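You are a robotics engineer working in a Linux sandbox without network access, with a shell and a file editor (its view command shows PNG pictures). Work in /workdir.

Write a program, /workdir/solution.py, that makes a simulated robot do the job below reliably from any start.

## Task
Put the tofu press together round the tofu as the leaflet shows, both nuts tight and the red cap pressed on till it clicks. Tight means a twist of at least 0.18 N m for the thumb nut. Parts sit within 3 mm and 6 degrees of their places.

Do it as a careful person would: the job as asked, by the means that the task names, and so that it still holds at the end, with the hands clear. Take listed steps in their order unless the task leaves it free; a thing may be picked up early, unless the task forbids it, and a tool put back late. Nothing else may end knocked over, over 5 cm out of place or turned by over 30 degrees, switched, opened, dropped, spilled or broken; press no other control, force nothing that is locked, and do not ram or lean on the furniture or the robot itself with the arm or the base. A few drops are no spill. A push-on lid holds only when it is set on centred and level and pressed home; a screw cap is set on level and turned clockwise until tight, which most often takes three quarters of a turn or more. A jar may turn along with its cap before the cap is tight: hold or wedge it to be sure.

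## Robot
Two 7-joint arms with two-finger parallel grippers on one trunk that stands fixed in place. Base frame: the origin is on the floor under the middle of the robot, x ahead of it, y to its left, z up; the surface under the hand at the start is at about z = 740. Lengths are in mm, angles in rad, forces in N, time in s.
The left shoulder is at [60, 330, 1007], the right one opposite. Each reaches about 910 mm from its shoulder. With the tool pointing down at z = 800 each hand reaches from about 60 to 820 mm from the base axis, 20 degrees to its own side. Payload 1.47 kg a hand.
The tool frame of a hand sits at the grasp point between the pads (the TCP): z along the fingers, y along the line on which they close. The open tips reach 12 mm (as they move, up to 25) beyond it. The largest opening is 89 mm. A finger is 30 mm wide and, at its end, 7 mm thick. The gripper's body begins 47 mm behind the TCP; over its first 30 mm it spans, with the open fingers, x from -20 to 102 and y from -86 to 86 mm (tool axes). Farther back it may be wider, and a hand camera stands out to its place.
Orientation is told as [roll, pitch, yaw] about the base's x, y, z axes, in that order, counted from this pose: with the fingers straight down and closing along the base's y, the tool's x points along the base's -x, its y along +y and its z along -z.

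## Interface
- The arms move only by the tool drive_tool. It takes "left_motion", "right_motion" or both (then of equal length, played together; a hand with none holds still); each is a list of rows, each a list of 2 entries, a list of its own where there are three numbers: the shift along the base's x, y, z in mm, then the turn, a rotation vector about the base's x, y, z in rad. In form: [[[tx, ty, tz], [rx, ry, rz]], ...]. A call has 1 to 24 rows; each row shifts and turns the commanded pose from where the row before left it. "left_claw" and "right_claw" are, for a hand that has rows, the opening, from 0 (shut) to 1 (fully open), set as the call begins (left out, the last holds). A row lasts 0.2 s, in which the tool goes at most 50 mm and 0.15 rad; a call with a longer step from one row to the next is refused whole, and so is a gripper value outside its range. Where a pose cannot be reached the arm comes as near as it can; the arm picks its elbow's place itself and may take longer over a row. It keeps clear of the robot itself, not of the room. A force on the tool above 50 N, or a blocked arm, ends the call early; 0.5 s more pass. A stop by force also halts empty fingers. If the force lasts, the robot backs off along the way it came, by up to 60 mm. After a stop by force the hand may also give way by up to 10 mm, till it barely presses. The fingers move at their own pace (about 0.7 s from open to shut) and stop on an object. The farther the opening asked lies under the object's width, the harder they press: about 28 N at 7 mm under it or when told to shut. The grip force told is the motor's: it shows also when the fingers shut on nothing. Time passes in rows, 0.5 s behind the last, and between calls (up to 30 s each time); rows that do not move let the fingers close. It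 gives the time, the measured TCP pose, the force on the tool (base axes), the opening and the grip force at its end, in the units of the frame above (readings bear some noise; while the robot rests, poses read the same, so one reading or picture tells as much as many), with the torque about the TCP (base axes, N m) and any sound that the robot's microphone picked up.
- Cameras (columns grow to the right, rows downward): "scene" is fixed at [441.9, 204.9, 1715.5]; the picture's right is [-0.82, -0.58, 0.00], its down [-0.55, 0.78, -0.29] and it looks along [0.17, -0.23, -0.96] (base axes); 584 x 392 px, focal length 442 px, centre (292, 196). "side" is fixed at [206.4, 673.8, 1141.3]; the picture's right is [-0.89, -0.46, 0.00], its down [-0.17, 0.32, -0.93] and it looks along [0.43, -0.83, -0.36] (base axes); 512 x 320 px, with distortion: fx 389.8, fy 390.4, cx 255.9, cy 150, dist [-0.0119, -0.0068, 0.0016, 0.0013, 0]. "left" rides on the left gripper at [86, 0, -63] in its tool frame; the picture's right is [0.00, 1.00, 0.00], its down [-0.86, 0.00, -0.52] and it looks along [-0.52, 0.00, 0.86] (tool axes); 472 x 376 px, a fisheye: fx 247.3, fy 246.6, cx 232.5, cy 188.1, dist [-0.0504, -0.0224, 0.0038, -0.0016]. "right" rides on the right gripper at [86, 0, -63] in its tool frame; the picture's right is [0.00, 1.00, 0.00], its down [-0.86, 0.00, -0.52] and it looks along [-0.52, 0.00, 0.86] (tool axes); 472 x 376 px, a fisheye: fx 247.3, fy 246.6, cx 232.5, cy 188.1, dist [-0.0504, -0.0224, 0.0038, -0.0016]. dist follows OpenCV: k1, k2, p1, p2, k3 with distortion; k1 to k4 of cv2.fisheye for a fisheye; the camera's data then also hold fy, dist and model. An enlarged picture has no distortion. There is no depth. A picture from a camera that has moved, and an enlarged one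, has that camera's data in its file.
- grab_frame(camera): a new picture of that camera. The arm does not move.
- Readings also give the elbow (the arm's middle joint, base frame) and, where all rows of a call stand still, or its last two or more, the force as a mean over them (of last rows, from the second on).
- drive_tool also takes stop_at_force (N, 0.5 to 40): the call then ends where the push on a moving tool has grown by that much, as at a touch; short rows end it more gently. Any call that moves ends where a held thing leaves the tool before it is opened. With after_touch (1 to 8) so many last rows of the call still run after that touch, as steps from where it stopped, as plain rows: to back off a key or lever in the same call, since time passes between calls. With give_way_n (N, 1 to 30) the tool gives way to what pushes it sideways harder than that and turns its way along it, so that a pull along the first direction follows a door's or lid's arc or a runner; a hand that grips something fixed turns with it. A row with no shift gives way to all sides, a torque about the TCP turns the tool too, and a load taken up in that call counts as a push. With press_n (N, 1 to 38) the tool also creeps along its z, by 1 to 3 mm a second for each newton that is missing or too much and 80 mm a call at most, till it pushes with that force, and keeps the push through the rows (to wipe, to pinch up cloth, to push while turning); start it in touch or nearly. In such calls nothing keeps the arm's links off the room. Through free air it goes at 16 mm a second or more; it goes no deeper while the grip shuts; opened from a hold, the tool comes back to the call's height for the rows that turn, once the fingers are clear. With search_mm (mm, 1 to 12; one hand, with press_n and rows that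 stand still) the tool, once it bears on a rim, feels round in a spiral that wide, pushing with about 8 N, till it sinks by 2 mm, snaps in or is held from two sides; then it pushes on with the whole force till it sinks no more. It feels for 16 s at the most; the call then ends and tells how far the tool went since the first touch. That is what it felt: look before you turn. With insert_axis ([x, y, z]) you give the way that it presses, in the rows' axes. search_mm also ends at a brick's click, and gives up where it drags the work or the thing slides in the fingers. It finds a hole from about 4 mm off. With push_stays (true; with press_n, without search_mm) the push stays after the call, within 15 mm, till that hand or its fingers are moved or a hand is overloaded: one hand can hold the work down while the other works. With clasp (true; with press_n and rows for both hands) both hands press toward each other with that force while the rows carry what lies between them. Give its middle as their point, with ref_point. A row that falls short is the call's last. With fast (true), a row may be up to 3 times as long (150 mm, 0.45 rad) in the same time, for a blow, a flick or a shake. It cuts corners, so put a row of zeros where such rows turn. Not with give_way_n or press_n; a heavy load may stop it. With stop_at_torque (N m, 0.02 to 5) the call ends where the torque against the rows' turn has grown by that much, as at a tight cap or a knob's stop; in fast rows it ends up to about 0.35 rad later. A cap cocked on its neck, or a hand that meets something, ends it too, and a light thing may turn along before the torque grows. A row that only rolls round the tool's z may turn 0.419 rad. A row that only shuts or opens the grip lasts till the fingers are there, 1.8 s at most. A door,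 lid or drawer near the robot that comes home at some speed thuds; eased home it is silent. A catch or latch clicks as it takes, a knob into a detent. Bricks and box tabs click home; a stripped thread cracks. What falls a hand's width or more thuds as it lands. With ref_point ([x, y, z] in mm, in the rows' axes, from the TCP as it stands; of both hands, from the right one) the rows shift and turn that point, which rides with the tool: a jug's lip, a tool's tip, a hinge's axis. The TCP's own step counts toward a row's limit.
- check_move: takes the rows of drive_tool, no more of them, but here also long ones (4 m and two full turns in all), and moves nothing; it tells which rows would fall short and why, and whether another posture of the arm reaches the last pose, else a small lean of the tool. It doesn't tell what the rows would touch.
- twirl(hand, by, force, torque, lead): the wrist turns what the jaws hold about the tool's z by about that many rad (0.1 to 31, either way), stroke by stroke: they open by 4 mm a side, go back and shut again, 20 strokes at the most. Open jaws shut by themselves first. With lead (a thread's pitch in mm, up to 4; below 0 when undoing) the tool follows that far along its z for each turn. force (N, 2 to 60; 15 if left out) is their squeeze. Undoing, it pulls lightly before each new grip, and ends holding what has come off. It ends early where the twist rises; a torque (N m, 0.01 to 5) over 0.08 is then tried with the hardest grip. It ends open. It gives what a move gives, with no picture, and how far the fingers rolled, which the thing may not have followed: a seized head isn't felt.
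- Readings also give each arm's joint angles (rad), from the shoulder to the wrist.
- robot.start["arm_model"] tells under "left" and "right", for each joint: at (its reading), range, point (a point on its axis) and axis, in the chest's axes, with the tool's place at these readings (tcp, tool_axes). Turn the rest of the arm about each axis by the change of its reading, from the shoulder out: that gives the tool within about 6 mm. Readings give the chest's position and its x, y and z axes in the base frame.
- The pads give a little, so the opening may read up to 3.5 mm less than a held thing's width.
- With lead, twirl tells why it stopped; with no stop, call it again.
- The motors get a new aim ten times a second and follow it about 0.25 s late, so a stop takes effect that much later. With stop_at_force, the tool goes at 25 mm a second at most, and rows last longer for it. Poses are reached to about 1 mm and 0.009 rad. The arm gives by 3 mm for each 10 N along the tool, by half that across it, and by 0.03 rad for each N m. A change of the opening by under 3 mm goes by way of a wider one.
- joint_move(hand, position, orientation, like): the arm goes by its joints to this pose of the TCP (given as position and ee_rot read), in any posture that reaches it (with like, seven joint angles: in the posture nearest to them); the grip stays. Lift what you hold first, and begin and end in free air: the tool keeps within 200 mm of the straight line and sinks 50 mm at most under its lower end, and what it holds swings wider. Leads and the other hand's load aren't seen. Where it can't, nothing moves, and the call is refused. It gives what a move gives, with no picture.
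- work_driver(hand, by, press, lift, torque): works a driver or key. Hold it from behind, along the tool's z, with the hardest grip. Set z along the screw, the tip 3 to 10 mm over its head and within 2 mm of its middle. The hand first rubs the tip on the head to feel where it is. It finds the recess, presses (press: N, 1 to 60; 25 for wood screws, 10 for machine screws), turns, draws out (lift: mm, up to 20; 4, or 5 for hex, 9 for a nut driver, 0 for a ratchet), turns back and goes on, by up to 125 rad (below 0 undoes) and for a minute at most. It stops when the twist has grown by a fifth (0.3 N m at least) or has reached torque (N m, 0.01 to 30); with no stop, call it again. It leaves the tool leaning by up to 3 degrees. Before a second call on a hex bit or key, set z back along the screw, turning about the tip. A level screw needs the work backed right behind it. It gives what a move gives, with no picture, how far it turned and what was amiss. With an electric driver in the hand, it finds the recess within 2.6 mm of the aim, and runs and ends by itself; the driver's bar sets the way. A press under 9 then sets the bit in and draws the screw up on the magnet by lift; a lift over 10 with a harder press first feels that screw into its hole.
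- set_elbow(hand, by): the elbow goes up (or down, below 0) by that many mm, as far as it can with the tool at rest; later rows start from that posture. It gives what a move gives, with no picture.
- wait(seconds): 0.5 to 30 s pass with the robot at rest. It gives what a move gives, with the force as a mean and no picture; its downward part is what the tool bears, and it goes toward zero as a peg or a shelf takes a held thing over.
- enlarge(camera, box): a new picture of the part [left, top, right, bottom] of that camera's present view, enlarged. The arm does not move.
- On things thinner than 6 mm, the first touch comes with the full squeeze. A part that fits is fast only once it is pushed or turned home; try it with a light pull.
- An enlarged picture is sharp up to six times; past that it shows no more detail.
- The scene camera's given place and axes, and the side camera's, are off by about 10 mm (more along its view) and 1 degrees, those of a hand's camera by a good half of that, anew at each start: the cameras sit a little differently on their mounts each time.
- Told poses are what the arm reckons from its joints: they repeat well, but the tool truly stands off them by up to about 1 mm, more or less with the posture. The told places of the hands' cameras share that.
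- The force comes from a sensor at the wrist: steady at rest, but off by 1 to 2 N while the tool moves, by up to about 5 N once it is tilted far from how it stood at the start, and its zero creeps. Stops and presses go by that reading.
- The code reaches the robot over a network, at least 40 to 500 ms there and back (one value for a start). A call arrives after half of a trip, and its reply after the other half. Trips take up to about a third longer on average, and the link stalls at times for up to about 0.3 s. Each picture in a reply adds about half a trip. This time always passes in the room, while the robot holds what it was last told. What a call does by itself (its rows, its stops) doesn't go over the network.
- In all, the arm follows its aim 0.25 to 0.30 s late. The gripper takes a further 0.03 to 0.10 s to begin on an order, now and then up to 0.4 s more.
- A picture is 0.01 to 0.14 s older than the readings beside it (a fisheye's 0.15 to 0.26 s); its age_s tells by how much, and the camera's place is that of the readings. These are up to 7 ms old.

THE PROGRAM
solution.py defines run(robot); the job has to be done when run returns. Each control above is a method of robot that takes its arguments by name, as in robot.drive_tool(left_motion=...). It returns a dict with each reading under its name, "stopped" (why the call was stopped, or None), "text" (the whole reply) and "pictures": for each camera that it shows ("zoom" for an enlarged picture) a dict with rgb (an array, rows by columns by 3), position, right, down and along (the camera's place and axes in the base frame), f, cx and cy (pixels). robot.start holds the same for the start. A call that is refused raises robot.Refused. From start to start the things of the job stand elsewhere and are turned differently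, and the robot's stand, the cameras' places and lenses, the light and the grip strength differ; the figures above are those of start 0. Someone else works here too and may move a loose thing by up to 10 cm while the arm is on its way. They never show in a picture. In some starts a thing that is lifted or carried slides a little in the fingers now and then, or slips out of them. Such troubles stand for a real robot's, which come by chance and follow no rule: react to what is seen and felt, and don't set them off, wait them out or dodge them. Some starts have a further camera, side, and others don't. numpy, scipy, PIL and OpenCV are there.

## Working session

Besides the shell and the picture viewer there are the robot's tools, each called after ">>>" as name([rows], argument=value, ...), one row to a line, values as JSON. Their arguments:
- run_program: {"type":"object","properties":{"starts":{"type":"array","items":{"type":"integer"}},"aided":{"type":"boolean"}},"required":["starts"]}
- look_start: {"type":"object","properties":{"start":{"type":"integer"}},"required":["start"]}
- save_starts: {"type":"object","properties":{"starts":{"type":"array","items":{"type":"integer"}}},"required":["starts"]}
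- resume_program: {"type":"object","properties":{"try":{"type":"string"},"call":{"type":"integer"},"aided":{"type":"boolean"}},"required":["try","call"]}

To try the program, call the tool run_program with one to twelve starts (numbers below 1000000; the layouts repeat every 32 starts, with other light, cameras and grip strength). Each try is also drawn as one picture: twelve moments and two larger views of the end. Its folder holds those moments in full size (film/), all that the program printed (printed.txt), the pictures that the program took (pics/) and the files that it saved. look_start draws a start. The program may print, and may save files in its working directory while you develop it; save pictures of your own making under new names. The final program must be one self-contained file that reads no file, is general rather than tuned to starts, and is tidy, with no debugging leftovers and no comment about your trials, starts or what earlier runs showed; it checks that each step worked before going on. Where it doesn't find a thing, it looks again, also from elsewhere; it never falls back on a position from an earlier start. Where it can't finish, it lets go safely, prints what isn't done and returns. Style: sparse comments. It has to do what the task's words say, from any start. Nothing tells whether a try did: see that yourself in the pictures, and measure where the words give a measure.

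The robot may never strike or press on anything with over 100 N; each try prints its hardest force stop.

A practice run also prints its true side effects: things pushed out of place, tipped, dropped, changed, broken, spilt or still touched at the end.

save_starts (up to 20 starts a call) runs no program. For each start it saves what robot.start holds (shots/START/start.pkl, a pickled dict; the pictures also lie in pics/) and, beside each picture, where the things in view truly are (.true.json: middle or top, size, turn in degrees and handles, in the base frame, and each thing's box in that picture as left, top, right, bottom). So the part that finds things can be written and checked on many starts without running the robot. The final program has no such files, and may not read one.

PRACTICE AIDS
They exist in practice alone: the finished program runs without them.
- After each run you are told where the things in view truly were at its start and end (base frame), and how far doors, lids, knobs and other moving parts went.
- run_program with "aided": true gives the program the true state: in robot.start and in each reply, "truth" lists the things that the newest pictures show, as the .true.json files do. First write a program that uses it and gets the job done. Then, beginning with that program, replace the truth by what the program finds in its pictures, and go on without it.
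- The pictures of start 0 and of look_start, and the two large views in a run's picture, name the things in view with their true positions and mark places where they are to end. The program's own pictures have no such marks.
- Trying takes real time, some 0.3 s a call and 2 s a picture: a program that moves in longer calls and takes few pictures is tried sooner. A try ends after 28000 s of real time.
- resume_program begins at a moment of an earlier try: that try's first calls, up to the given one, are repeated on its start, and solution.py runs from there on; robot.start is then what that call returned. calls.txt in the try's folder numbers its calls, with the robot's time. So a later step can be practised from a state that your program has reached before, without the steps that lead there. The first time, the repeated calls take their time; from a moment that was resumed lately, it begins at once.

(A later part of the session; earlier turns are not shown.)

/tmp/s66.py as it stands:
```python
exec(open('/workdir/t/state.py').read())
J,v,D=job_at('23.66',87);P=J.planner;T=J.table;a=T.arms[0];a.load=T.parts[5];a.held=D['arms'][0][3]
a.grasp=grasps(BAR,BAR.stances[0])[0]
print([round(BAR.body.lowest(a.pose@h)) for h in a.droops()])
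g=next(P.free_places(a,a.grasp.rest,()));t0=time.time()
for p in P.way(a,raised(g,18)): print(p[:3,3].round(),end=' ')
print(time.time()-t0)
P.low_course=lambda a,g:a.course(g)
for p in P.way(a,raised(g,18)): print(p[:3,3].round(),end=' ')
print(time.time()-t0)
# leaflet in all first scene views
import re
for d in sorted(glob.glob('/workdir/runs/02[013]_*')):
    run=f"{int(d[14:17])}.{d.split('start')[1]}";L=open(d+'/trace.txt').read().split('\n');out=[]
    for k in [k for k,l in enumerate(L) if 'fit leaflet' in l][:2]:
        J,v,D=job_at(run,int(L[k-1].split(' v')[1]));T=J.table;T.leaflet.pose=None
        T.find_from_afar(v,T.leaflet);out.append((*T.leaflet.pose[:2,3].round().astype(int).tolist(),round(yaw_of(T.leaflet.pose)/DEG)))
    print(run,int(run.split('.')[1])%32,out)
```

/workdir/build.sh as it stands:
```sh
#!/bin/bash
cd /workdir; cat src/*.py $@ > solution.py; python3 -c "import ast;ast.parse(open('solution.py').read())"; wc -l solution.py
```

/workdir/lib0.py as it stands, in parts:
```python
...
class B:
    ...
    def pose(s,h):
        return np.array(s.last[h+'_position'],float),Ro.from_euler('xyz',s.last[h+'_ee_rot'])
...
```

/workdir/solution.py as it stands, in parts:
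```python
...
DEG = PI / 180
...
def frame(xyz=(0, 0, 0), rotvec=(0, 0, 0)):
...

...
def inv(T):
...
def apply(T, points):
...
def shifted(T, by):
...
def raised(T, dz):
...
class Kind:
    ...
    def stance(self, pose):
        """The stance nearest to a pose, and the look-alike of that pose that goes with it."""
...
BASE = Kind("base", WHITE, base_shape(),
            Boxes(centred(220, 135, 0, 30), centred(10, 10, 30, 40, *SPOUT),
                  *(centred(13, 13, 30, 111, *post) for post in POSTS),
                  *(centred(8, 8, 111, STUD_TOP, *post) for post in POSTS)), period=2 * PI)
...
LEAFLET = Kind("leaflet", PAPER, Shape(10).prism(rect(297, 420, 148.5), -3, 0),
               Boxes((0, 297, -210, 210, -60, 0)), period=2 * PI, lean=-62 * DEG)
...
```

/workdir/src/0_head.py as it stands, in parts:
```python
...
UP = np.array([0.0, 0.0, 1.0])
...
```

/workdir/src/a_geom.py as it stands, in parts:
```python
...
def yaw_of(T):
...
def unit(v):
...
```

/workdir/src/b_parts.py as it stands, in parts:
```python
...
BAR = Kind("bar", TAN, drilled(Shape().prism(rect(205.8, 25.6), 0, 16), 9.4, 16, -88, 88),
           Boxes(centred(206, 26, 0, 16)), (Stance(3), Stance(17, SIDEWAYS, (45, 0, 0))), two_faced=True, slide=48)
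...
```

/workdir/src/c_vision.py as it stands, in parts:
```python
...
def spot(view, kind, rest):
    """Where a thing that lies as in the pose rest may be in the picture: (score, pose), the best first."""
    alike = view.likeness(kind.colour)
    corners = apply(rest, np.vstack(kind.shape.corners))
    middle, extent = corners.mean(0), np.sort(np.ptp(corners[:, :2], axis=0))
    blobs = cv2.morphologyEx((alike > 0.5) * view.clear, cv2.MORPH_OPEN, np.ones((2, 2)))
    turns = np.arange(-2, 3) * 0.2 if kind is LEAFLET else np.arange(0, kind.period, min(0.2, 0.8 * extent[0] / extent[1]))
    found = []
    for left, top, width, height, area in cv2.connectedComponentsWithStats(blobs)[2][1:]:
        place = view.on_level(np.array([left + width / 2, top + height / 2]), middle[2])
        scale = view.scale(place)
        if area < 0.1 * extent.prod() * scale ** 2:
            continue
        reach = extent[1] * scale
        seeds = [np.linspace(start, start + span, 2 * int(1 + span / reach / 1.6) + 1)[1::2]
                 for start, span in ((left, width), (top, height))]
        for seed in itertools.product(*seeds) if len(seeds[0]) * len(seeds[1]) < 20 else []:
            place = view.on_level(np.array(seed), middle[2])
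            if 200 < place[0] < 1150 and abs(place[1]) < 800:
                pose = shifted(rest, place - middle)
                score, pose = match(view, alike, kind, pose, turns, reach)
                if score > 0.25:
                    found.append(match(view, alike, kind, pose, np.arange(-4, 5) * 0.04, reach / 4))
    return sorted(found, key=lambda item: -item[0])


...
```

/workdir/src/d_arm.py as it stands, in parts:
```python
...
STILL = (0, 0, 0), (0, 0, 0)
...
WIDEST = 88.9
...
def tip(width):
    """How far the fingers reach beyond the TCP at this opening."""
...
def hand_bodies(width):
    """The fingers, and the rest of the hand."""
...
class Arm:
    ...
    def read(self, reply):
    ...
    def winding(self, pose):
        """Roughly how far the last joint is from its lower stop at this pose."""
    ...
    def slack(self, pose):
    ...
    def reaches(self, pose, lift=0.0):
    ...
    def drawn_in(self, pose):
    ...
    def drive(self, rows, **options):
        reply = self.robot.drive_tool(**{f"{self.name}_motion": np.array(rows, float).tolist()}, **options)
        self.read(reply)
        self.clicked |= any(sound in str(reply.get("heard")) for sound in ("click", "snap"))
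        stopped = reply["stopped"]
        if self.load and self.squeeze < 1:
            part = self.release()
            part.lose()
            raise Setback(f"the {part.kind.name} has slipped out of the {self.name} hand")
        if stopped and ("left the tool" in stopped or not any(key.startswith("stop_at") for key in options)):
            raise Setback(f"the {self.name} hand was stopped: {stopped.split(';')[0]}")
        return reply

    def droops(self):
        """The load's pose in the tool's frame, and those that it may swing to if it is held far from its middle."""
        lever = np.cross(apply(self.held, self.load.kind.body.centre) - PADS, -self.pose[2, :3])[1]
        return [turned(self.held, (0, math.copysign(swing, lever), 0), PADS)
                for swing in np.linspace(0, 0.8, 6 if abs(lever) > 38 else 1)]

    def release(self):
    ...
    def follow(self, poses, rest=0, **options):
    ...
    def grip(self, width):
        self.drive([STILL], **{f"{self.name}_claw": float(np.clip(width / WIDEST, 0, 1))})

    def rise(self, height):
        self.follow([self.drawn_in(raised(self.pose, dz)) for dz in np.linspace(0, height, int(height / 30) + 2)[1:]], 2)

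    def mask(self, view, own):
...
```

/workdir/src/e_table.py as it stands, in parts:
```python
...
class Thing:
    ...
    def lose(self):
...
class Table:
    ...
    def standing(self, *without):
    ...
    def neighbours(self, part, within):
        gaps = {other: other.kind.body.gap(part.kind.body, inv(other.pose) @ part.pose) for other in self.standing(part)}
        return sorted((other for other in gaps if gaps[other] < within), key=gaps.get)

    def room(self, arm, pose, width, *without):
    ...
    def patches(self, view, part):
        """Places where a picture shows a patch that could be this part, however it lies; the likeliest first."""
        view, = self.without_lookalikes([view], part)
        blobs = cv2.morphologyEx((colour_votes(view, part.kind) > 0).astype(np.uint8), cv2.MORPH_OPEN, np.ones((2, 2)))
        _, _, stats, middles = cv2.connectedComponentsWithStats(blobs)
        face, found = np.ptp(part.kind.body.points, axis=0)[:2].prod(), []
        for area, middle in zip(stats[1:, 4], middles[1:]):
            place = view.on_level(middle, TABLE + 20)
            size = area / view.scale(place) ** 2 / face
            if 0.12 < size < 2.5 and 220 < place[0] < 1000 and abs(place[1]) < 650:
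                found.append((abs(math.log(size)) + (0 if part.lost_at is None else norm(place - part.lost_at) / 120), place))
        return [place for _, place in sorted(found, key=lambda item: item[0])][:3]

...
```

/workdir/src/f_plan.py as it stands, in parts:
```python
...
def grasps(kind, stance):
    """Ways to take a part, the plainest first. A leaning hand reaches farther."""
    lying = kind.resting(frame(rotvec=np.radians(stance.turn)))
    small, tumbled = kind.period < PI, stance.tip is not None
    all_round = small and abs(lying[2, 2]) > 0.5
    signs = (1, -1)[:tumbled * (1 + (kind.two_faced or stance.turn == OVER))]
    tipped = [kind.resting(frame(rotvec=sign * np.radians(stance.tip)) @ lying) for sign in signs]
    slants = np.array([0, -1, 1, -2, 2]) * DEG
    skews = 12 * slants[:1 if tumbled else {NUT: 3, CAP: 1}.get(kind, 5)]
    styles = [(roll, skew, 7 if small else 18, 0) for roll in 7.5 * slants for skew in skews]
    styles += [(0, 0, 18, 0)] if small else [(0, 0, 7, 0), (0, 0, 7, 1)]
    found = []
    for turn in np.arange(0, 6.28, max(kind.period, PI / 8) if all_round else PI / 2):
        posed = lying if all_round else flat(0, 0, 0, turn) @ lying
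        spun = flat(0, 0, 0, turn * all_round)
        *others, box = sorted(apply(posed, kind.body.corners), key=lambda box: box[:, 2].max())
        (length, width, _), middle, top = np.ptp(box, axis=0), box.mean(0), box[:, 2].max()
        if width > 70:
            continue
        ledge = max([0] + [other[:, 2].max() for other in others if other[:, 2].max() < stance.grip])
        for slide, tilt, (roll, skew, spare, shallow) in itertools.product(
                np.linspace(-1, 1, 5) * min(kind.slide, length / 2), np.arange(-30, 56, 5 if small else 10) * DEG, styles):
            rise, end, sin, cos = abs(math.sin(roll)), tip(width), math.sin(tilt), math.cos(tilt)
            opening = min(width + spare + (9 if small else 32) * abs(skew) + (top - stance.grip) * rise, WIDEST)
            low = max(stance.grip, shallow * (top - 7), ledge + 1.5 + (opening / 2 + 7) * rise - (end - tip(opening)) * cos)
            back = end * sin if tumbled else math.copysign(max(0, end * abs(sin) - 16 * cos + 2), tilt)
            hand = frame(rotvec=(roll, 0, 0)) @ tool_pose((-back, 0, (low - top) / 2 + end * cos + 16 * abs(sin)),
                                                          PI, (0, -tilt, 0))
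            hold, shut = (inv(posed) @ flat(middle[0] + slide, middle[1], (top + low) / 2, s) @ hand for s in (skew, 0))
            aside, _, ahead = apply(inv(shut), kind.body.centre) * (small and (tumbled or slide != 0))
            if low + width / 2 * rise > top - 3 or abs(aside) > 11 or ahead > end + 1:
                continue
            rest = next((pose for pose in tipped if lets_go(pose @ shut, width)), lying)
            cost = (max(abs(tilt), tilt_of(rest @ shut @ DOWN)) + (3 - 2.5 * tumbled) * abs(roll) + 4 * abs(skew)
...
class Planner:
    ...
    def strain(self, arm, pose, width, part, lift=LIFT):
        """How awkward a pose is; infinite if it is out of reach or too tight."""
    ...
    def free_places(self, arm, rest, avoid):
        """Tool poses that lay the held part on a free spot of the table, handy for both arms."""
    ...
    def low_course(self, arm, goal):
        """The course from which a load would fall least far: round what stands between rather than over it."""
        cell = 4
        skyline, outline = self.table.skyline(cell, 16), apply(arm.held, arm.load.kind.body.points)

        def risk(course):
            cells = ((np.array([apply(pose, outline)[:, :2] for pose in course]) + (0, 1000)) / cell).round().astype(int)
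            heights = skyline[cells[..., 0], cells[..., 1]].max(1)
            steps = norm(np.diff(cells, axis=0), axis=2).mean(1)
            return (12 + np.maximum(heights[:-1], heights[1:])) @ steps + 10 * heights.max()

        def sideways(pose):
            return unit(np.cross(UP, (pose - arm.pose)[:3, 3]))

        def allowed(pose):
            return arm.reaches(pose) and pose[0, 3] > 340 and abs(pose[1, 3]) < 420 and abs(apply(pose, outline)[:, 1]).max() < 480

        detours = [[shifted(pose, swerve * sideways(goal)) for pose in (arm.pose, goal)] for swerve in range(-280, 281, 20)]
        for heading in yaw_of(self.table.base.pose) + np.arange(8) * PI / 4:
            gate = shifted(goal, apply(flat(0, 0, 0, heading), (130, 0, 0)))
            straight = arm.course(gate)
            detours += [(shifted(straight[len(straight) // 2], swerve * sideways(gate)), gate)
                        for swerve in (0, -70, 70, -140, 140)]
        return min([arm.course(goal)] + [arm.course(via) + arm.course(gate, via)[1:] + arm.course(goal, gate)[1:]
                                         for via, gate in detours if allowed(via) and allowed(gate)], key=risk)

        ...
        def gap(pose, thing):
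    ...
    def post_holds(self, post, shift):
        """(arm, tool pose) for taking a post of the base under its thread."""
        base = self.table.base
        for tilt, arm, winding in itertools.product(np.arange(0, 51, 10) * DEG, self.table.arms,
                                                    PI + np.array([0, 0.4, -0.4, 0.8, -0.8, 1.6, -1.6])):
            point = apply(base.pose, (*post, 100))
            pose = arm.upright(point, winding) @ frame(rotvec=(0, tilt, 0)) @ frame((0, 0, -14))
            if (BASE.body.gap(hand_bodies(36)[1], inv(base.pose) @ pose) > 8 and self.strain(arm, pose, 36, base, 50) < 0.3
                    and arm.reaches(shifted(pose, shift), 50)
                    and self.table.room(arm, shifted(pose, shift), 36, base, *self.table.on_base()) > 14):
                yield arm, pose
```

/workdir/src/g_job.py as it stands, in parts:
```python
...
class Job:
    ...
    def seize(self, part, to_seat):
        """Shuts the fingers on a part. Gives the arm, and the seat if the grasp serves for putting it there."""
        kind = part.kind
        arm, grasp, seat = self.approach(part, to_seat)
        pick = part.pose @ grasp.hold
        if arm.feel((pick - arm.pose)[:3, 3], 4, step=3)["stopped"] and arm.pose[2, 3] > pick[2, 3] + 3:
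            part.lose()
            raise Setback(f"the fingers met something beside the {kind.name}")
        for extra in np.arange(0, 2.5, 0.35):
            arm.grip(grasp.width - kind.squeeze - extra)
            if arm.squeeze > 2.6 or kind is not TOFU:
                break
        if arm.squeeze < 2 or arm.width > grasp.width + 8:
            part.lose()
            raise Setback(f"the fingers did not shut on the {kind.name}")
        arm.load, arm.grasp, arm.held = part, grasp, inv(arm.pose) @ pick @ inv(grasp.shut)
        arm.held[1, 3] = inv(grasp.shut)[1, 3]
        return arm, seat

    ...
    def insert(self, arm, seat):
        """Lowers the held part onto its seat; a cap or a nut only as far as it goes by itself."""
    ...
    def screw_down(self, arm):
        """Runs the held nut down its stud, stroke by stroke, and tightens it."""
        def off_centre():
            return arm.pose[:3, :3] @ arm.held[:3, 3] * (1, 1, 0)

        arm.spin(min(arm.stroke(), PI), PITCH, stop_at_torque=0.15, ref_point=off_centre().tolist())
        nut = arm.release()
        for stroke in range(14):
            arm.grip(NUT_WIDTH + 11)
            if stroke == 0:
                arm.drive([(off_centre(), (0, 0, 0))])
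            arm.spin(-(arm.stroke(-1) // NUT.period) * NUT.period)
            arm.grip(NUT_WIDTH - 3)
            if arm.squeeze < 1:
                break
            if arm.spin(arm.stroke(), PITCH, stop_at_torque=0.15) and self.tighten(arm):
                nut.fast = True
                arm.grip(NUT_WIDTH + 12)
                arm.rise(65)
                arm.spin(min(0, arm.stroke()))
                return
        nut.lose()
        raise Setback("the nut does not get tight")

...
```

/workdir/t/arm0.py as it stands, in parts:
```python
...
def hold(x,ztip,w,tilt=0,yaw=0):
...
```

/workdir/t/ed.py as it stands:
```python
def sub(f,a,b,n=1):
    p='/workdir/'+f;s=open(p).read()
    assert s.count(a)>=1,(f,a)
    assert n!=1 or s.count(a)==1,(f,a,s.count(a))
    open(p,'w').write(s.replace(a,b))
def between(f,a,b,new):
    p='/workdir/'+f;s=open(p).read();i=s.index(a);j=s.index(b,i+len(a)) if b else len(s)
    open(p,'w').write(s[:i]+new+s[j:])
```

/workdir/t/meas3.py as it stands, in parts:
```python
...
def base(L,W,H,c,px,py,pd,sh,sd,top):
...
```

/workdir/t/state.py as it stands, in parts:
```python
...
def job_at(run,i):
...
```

```bash
cd /workdir && python3 - <<'E'
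exec(open('t/ed.py').read())
sub('src/d_arm.py','''        if self.load and self.squeeze < 1:
            part = self.release()
            part.lose()
''','''        if self.load and not self.holds():
            part = self.release()
            part.lose()
            self.grip(self.grasp.width + 7)
''')
sub('src/d_arm.py','''    def droops(self):''','''    def holds(self):
        """Whether the fingers press on something. A grip may go slack for a moment and still hold."""
        if self.squeeze < 1:
            self.read(self.robot.wait(seconds=1.5))
        return self.squeeze >= 1

    def droops(self):''')
sub('src/d_arm.py','self.drive([STILL], **{','self.drive([STILL] * 3, **{')
sub('src/d_arm.py','''        self.follow([self.drawn_in(raised(self.pose, dz)) for dz in np.linspace(0, height, int(height / 30) + 2)[1:]], 2)
''','''        stages = np.linspace(0, height, int(height / 30) + 2)[1:]
        self.follow([self.drawn_in(raised(self.pose, dz)) for dz in stages], rest=2)
''')
sub('src/g_job.py','''        if arm.squeeze < 2 or arm.width > grasp.width + 8:
            part.lose()
''','''        if arm.squeeze < 2 or arm.width > grasp.width + 8:
            part.lose()
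            arm.grip(grasp.opening)
''')
sub('src/g_job.py','''            if arm.squeeze < 1:
                break
''','''            if not arm.holds():
                break
''')
sub('src/c_vision.py','''    turns = np.arange(-2, 3) * 0.2 if kind is LEAFLET else np.arange(0, kind.period, min(0.2, 0.8 * extent[0] / extent[1]))
''','''    turns = np.arange(*((-0.4, 0.5) if kind is LEAFLET else (0, kind.period)), min(0.2, 0.8 * extent[0] / extent[1]))
''')
sub('src/e_table.py','''        gaps = {other: other.kind.body.gap(part.kind.body, inv(other.pose) @ part.pose) for other in self.standing(part)}
''','''        gaps = {other: other.kind.body.gap(part.kind.body, inv(other.pose) @ part.pose)
                for other in self.standing(part)}
''')
sub('src/e_table.py','''                found.append((abs(math.log(size)) + (0 if part.lost_at is None else norm(place - part.lost_at) / 120), place))
''','''                strayed = 0 if part.lost_at is None else norm(place - part.lost_at)
                found.append((abs(math.log(size)) + strayed / 120, place))
''')
between('src/f_plan.py','''        for slide, tilt, (roll, skew, spare, shallow) in itertools.product(''','''            back = end * sin''','''        slides = np.linspace(-1, 1, 5) * min(kind.slide, length / 2)
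        for slide, tilt, (roll, skew, spare, shallow) in itertools.product(slides, tilts, styles):
            rise, end, sin, cos = abs(math.sin(roll)), tip(width), math.sin(tilt), math.cos(tilt)
            opening = min(width + spare + (9 if small else 32) * abs(skew) + (top - stance.grip) * rise, WIDEST)
            low = max(stance.grip, shallow * (top - 7),
                      ledge + 1.5 + (opening / 2 + 7) * rise - (end - tip(opening)) * cos)
''')
sub('src/f_plan.py','''    slants = np.array([0, -1, 1, -2, 2]) * DEG
''','''    tilts, slants = np.arange(-30, 56, 5 if small else 10) * DEG, np.array([0, -1, 1, -2, 2]) * DEG
''')
sub('src/f_plan.py','''            cells = ((np.array([apply(pose, outline)[:, :2] for pose in course]) + (0, 1000)) / cell).round().astype(int)
''','''            cells = np.rint([(apply(pose, outline)[:, :2] + (0, 1000)) / cell for pose in course]).astype(int)
''')
sub('src/f_plan.py','''            return arm.reaches(pose) and pose[0, 3] > 340 and abs(pose[1, 3]) < 420 and abs(apply(pose, outline)[:, 1]).max() < 480
''','''            off_walls = abs(pose[1, 3]) < 420 and abs(apply(pose, outline)[:, 1]).max() < 480
            return off_walls and pose[0, 3] > 340 and arm.reaches(pose)
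''')
sub('src/f_plan.py','''        detours = [[shifted(pose, swerve * sideways(goal)) for pose in (arm.pose, goal)] for swerve in range(-280, 281, 20)]
''','''        detours = [[shifted(pose, swerve * sideways(goal)) for pose in (arm.pose, goal)]
                   for swerve in range(-280, 281, 20)]
''')
sub('src/f_plan.py','''            if (BASE.body.gap(hand_bodies(36)[1], inv(base.pose) @ pose) > 8 and self.strain(arm, pose, 36, base, 50) < 0.3
                    and arm.reaches(shifted(pose, shift), 50)
''','''            if (BASE.body.gap(hand_bodies(36)[1], inv(base.pose) @ pose) > 8
                    and self.strain(arm, pose, 36, base, 50) < 0.3 and arm.reaches(shifted(pose, shift), 50)
''')
E
./build.sh t/debug.py; awk 'length > 120 {print FILENAME": "FNR": "length}' src/*.py; python3 - <<'E'
import sys; sys.path.insert(0,'/workdir')
import solution as s, numpy as np
c=s.apply(s.frame((0,0,740),(0,s.LEAFLET.lean,0)),np.vstack(s.LEAFLET.shape.corners));e=np.sort(np.ptp(c[:,:2],axis=0));print(e,0.8*e[0]/e[1])
print([len(s.grasps(k,k.stances[0])) for k in (s.CAP,s.NUT,s.BAR)])
E
python3 /tmp/s66.py | head -5; grep -h "thud" runs/02[0-7]_*/trace.txt -H | cut -c1-120
```

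```text
1887 solution.py
[142.08 420.  ] 0.2706321846209264
[4544, 5120, 2430]
[749, 727, 707, 688, 672, 659]
[804. 159. 841.] [804. 159. 881.] [804. 159. 885.] [776. 159. 895.] [747. 160. 945.] [719. 161. 995.] [ 690.  162. 1005.] [ 661.  162. 1005.] [ 629.  167. 1005.] [597. 171. 995.] [565. 175. 945.] [533. 180. 795.] [533. 180. 795.] 0.382671594619751
[804. 159. 841.] [804. 159. 881.] [804. 159. 885.] [770. 161. 925.] [736. 164. 985.] [ 702.  167. 1005.] [ 668.  169. 1005.] [ 634.  172. 1005.] [ 601.  174. 1005.] [567. 177. 965.] [533. 180. 795.] [533. 180. 795.] 0.6890673637390137
20.0 0 [(864, 6, 6), (850, 7, 6)]
20.1 1 [(845, 77, 2), (857, 73, 1)]
runs/027_start68/trace.txt:[91 176s]   . r 1 [0. 0. 0.] {'right_claw': 88.9} [299.5, -400.4, 1007.8] F [-0.2, -0.1, 0.3]
```

```bash
cd /workdir && cat /tmp/s66.py | head -30; cat t/state.py; cat t/paths.py
```

```text
exec(open('/workdir/t/state.py').read())
J,v,D=job_at('23.66',87);P=J.planner;T=J.table;a=T.arms[0];a.load=T.parts[5];a.held=D['arms'][0][3]
a.grasp=grasps(BAR,BAR.stances[0])[0]
print([round(BAR.body.lowest(a.pose@h)) for h in a.droops()])
g=next(P.free_places(a,a.grasp.rest,()));t0=time.time()
for p in P.way(a,raised(g,18)): print(p[:3,3].round(),end=' ')
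print(time.time()-t0)
P.low_course=lambda a,g:a.course(g)
for p in P.way(a,raised(g,18)): print(p[:3,3].round(),end=' ')
print(time.time()-t0)
# leaflet in all first scene views
import re
for d in sorted(glob.glob('/workdir/runs/02[013]_*')):
    run=f"{int(d[14:17])}.{d.split('start')[1]}";L=open(d+'/trace.txt').read().split('\n');out=[]
    for k in [k for k,l in enumerate(L) if 'fit leaflet' in l][:2]:
        J,v,D=job_at(run,int(L[k-1].split(' v')[1]));T=J.table;T.leaflet.pose=None
        T.find_from_afar(v,T.leaflet);out.append((*T.leaflet.pose[:2,3].round().astype(int).tolist(),round(yaw_of(T.leaflet.pose)/DEG)))
    print(run,int(run.split('.')[1])%32,out)
exec(open('/workdir/t/show.py').read().split("if __name__")[0])
class R0:
    class Refused(Exception):pass
def job_at(run,i):
    v,D=getview(run,i);R=R0();n=int(run.split('.')[1]);R.start=load(n if n in STARTS else 0);J=Job(R);T=J.table
    for t,(n,p,m) in zip((T.leaflet,T.base,T.dish,*T.parts),D['things']): t.pose,t.mounted=p,m
    for a,(p,w,n,h) in zip(T.arms,D['arms']): a.pose,a.width=p,w;a.joints[6]=a.winding(p)-PI
    return J,v,D
exec(open('/workdir/t/mock.py').read().split("if __name__")[0])
ims=[]
for n in map(int,sys.argv[1:]):
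    R,J=setup(n);im=np.full((480,640,3),255,np.uint8)
    P=lambda q:np.c_[320-q[:,1]*.55,480-(q[:,0]-200)*.55].round().astype(np.int32)
    for t in J.table.standing():
        for b in apply(t.pose,t.kind.body.corners): cv2.polylines(im,[cv2.convexHull(P(b))],True,(0,0,0))
    print(n,end='');J.assemble();print()
    for (k,a),(k2,b) in zip(R.path,R.path[1:]):
        if k is k2 and norm((a-b)[:3,3])<70:
            h=k.body.lowest(b)-740;c=(0,160,0) if h<45 else (0,0,255) if h<75 else (255,150,0) if h<120 else (255,0,0) if h<170 else (255,0,255)
            cv2.polylines(im,[P(np.array([a[:3,3],b[:3,3]]))],False,c,2)
    cv2.putText(im,str(n),(5,25),0,1,(0,0,0));ims.append(im)
mont(ims,'/workdir/t/a.png',min(3,len(ims)))
```

```bash
cd /workdir && cat > /tmp/s66b.py <<'E'
exec(open('/workdir/t/state.py').read())
J,v,D=job_at('23.66',87);P=J.planner;T=J.table;a=T.arms[0];a.load=T.parts[5];a.held=D['arms'][0][3]
a.grasp=grasps(BAR,BAR.stances[0])[0]
print(T.base.pose[:3,3],yaw_of(T.base.pose)/DEG,(a.pose@a.held)[:3,3],a.slack(a.pose))
g=raised(next(P.free_places(a,a.grasp.rest,())),18)
side=unit(np.cross(UP,(g-a.pose)[:3,3]));outline=apply(a.held,BAR.body.points)
for s in range(-280,281,40):
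    p,q=shifted(a.pose,s*side),shifted(g,s*side)
    print(s,p[:2,3].round(),round(a.slack(p)),round(a.winding(p),1),q[:2,3].round(),round(a.slack(q)),abs(apply(p,outline)[:,1]).max().round(),abs(apply(q,outline)[:,1]).max().round())
E
python3 /tmp/s66b.py; (time python3 t/paths.py 2 5 9 11 12 13) 2>&1 | cut -c1-400
```

```text
[669.67 102.03 739.42] -97.73330031725011 [805.33 110.81 759.43] 12.944204905231913
-280 [826. 438.] -30 1.2 [554. 459.] 200 493.0 511.0
-240 [823. 398.] -17 1.3 [551. 419.] 221 453.0 471.0
-200 [820. 358.] -7 1.3 [548. 379.] 239 414.0 431.0
-160 [817. 318.] 2 1.4 [545. 339.] 254 374.0 391.0
-120 [814. 278.] 8 1.4 [542. 299.] 266 334.0 351.0
-80 [810. 238.] 12 1.5 [539. 259.] 275 294.0 312.0
-40 [807. 198.] 14 1.5 [536. 220.] 280 254.0 272.0
0 [804. 159.] 13 1.6 [533. 180.] 281 214.0 232.0
40 [801. 119.] 10 1.7 [530. 140.] 278 174.0 192.0
80 [798.  79.] 5 1.7 [526. 100.] 272 134.0 152.0
120 [795.  39.] -2 1.7 [523.  60.] 262 114.0 112.0
160 [792.  -1.] -12 1.8 [520.  20.] 248 154.0 135.0
200 [789. -41.] -24 1.8 [517. -20.] 232 193.0 175.0
240 [786. -81.] -37 1.9 [514. -60.] 213 233.0 215.0
280 [ 782. -121.] -52 1.9 [511. -99.] 192 273.0 255.0
2 DRAG [-30.   0.] cap l t0 c0.0Traceback (most recent call last):
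  File "/workdir/t/paths.py", line 8, in <module>
    print(n,end='');J.assemble();print()
                    ~~~~~~~~~~^^
  File "/workdir/src/g_job.py", line 442, in assemble
    self.mount(todo[0])
    ~~~~~~~~~~^^^^^^^^^
  File "/workdir/src/g_job.py", line 416, in mount
    {CAP: self.press_home, NUT: self.screw_down}.get(part.kind, self.let_go)(arm)
    ~~~~~~~~~~~~~~~~~~~~~~~~~~~~~~~~~~~~~~~~~~~~~~~~~~~~~~~~~~~~~~~~~~~~~~~~^^^^^
  File "/workdir/src/g_job.py", line 299, in press_home
    if not arm.clicked and self.sits([self.table.look(arm.camera)], cap):
                           ~~~~~~~~~^^^^^^^^^^^^^^^^^^^^^^^^^^^^^^^^^^^^
  File "/workdir/src/g_job.py", line 353, in sits
    share, part.pose = self.table.measure(views, part, [seat @ flat(0, 0, 0, turn) for turn in turns])
                       ~~~~~~~~~~~~~~~~~~^^^^^^^^^^^^^^^^^^^^^^^^^^^^^^^^^^^^^^^^^^^^^^^^^^^^^^^^^^^^^
  File "/workdir/src/e_table.py", line 112, in measure
    return fit(views, thing.kind.shape, guesses, doubt, blockers=self.blockers(thing, guesses[0]))
  File "/workdir/src/c_vision.py", line 232, in fit
    agree, pose = refine(views, shape, start, doubt, about, blockers)
                  ~~~~~~^^^^^^^^^^^^^^^^^^^^^^^^^^^^^^^^^^^^^^^^^^^^^
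  File "/workdir/src/c_vision.py", line 214, in refine
    points, across, offsets, seen = map(np.concatenate, zip(*(edge_offsets(view, shape, pose, span, blockers)
                                                        ~~~^^^^^^^^^^^^^^^^^^^^^^^^^^^^^^^^^^^^^^^^^^^^^^^^^^
                                                              for view in views)))
                                                              ^^^^^^^^^^^^^^^^^^^
  File "/workdir/src/c_vision.py", line 214, in <genexpr>
    points, across, offsets, seen = map(np.concatenate, zip(*(edge_offsets(view, shape, pose, span, blockers)
                                                              ~~~~~~~~~~~~^^^^^^^^^^^^^^^^^^^^^^^^^^^^^^^^^^^
  File "/workdir/src/c_vision.py", line 157, in edge_offsets
    eye = apply(inv(pose), view.pose[:3, 3])
                           ^^^^^^^^^
AttributeError: 'NoneType' object has no attribute 'pose'

real	0m47.236s
user	0m46.647s
sys	0m0.086s
```

```bash
cd /workdir && cat t/mock.py
```

```text
exec(open('/workdir/t/lib.py').read())
import random
class Mock:
    class Refused(Exception):pass
    def __init__(s,n):
        s.start=load(n);s.t=0;s.calls=0
def fake_drive(s,rows,**o):
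    r=s.robot;r.calls+=1;r.t+=.8+.2*len(rows)
    assert len(rows)<=24
    if s.name+'_claw' in o:
        w=o[s.name+'_claw']*WIDEST;s.width=w;s.squeeze=0
        if w<8: s.width=14;s.squeeze=20
        elif r.job.last and w<r.job.last[1].width: s.width=r.job.last[1].width;s.squeeze=20
    for d,w in rows:
        P=s.pose.copy();P[:3,:3]=frame(rotvec=w)[:3,:3]@P[:3,:3];P[:3,3]+=d
        if s.load and s.load.kind is NUT and o.get('stop_at_force')==3 and (P@s.held)[2,3]<740+134: return {'stopped':'x'}
        s.pose=P
        s.joints[6]+=wrap(s.winding(P)-PI-s.joints[6])
        if abs(s.joints[6])>3.05 or s.slack(P)<-5: print('   LIMIT',s.joints[6],s.slack(P))
        if r.job.table.standing():
            g=r.job.table.gap(hand_bodies(round(s.width))[1],P)
            if g<3: print('   NEAR',round(g,1),P[:3,3])
        if s.load:r.top=max(r.top,(P@s.held)[2,3]-740);r.path.append((s.load.kind,P@s.held))
    return {'stopped':None,'heard':'snap'}
Arm.drive=fake_drive;Arm.can_pass=lambda *a:True;Arm.unwind_shoulder=Arm.lift_elbow=lambda s:None
Table.look=lambda *a:None;Table.find=lambda *a:True;Table.follow=lambda *a:True;Table.survey=lambda s:s.standing()
Job.see_load=lambda *a:None;Job.last=None
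Job.screw_down=lambda s,arm,*a:arm.release()
def ver(s,arm,part):part.mounted=True;part.pose=s.base.pose@part.seat;print(f' top{s.robot.top:.0f}',end=' |')
Job.verify=ver
tk=Job.take;ch=Job.choose
def choose(s,*a): s.last=ch(s,*a);return s.last
def take(s,part,d):
    s.robot.top=0;r=tk(s,part,d);arm,g,seat=s.last
    print(f" {part.kind.name} {arm.name[0]} t{g.tilt/DEG:.0f} c{g.cost:.1f}{'' if seat is not None else ' TIP' if g.tips else ' RELAY'}",end='');return r
Job.choose=choose;Job.take=take
db=Job.draw_base
def dbn(s,*a):
    s.last=None;p=s.base.pose[:2,3].copy();db(s,*a);print(' DRAG',s.base.pose[:2,3]-p,end='')
Job.draw_base=dbn
def setup(n):
    R=Mock(n);J=R.job=Job(R);R.top=0;R.path=[];T=J.table
    for t in truth(n):
        k=NAMES[t['name']];p=tpose(t)
        if any(o.kind is k and norm(o.pose[:2,3]-p[:2,3])<5 for o in T.standing()):continue
        next(o for o in (T.base,T.dish,*T.parts) if o.kind is k and o.pose is None).pose=p
    v=View(R.start['pictures']['scene'],T.scene)
    L=fit([v],LEAFLET.shape,[spot(v,LEAFLET,frame((0,0,TABLE),(0,LEAFLET.lean,0)))[0][1]])[1];v.cover(L,LEAFLET.shape.corners,2)
    T.leaflet.pose=shifted(L,T.base.pose[:3,3]-spot(v,BASE,flat(0,0,TABLE))[0][1][:3,3])
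    T.scene.calibrated=True
    for a in J.arms:a.camera.calibrated=True
    return R,J
if __name__=='__main__':
  for n in map(int,sys.argv[1:]):
    R,J=setup(n);t0=time.time();print(n,J.table.leaflet.pose[:2,3].round(),end='');J.assemble();print(f' sim {R.t:.0f}s calls {R.calls} cpu {time.time()-t0:.0f}s')
```

```bash
cd /workdir && sed -i "s/^    r=s.robot;r.calls+=1/    s.clicked=True;r=s.robot;r.calls+=1/; s/Arm.unwind_shoulder=Arm.lift_elbow/Arm.wrist_flipped=Arm.lift_elbow/; s/^Arm.drive=fake_drive;/Arm.untwist=lambda *a:None;Arm.drive=fake_drive;/" t/mock.py && python3 - <<'E'
exec(open('t/ed.py').read())
sub('src/f_plan.py','''        detours = [[shifted(pose, swerve * sideways(goal)) for pose in (arm.pose, goal)]
''','''        detours = [[arm.drawn_in(shifted(pose, swerve * sideways(goal))) for pose in (arm.pose, goal)]
''')
sub('src/f_plan.py','.max() < 480','.max() < 500')
E
python3 /tmp/s66.py | head -3; (time python3 t/paths.py 2 5 9 11 12 13) 2>&1 | cut -c1-400
```

```text
[749, 727, 707, 688, 672, 659]
[804. 159. 815.] [804. 193. 815.] [804. 227. 815.] [804. 260. 815.] [805. 294. 815.] [805. 328. 815.] [805. 362. 815.] [802. 396. 855.] [773. 399. 905.] [741. 402. 905.] [710. 405. 905.] [678. 408. 905.] [646. 410. 905.] [615. 413. 905.] [583. 416. 795.] [551. 419. 795.] [549. 385. 795.] [546. 351. 795.] [543. 316. 795.] [541. 282. 795.] [538. 248. 795.] [535. 214. 795.] [533. 180. 795.] [533. 180. 795.] 0.31450438499450684
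[804. 159. 841.] [804. 159. 881.] [804. 159. 885.] [770. 161. 925.] [736. 164. 985.] [ 702.  167. 1005.] [ 668.  169. 1005.] [ 634.  172. 1005.] [ 601.  174. 1005.] [567. 177. 965.] [533. 180. 795.] [533. 180. 795.] 0.5957179069519043
2 DRAG [-30.   0.] cap l t0 c0.0 top75 | grid l t20 c0.6 top65 | tofu l t10 c0.2 top63 | mould r t20 c0.5 top99 | plate r t-10 c0.2 top111 | bar l t10 c1.1 RELAY bar l t0 c0.0 top158 | nut l t0 c0.0 top158 | nut r t0 c0.0 top158 |
5 cap r t0 c0.0 top63 | grid r t0 c0.5   NEAR 1.7 [692.47 -60.   791.67]
   NEAR 0.3 [692.47 -60.   790.27]
   NEAR 0.3 [692.47 -60.   790.27]
   NEAR 0.3 [692.47 -60.   790.27]
   NEAR 0.3 [692.47 -60.   790.27]
 top65 | tofu l t10 c0.2 top65 | mould r t10 c0.2 top99 | plate r t0 c0.0 top111 | bar r t0 c0.0 top158 | nut l t0 c0.0 top158 | nut r t0 c0.0 top158 |
9 cap r t0 c0.0 top75 | grid l t20 c0.6 top53 | tofu l t10 c0.2 top63 | mould l t10 c0.2 top99 | plate r t0 c0.0 top111 | bar l t20 c1.2 RELAY bar l t0 c0.0 top158 | nut l t0 c0.0 top158 | nut r t0 c0.0 top158 |
11 cap r t0 c0.0 top95 | grid l t20 c0.6 top65 | tofu l t10 c0.2 top65 | mould r t10 c0.2 top99 | plate r t10 c0.2 top111 | bar r t40 c1.3 RELAY bar r t10 c0.2 top158 | nut l t0 c0.0 top158 | nut l t0 c0.0 top158 |
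12 cap r t-15 c0.3 top105 | grid l t20 c0.6 top65 | tofu l t10 c0.2 top65 | mould r t10 c0.2 top99 | plate r t0 c0.0 top111 | bar l t30 c0.8 top158 | nut l t0 c0.0 top158 | nut r t0 c0.0 top158 |
13 DRAG [-21.21 -21.21] cap r t0 c0.0 top65 | grid r t20 c0.6 top97 | tofu r t10 c0.2 top65 | mould r t10 c0.2 top99 | plate r t0 c0.0 top111 | bar r t30 c2.5 RELAY bar r t0 c0.0 top158 | nut l t0 c0.0 RELAY nut r t0 c0.0 top158 | nut r t0 c0.0 top158 |

real	5m29.065s
user	5m23.972s
sys	0m0.259s
```

View /workdir/t/a.png

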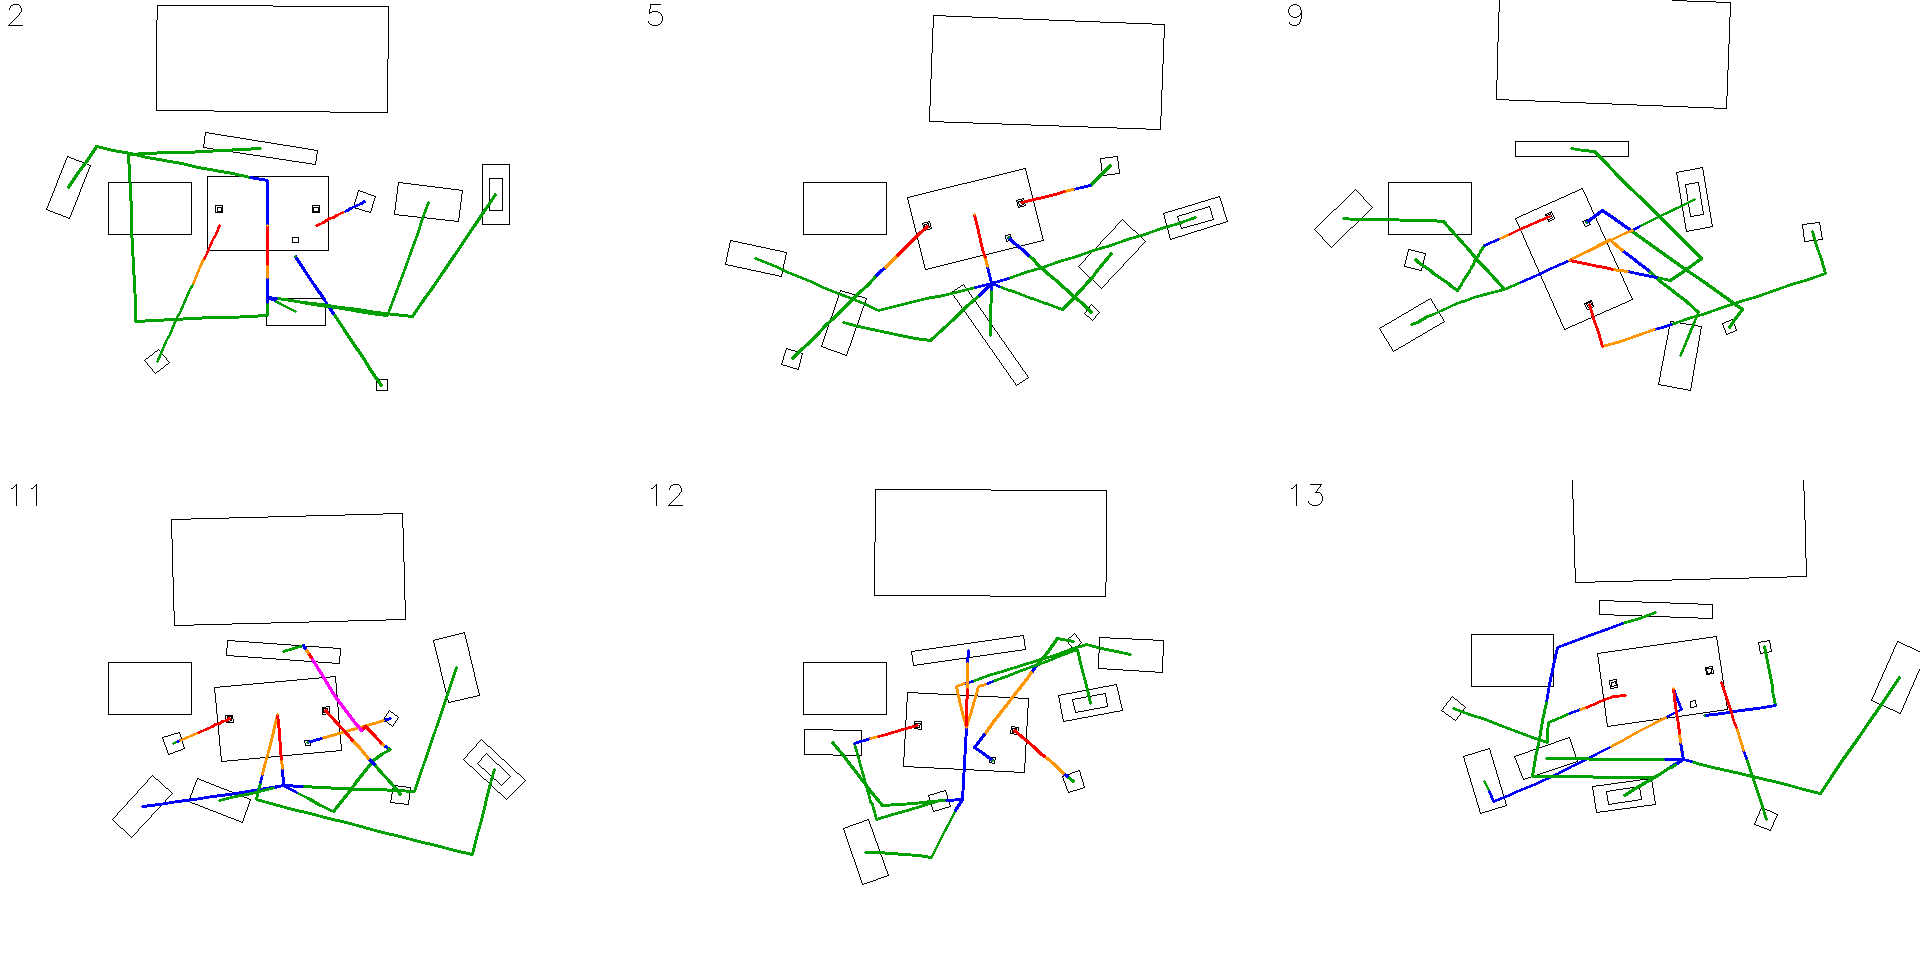

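```bash
cd /workdir && ./build.sh t/debug.py && cp -r src bak/v2g
```

```text
1887 solution.py
```

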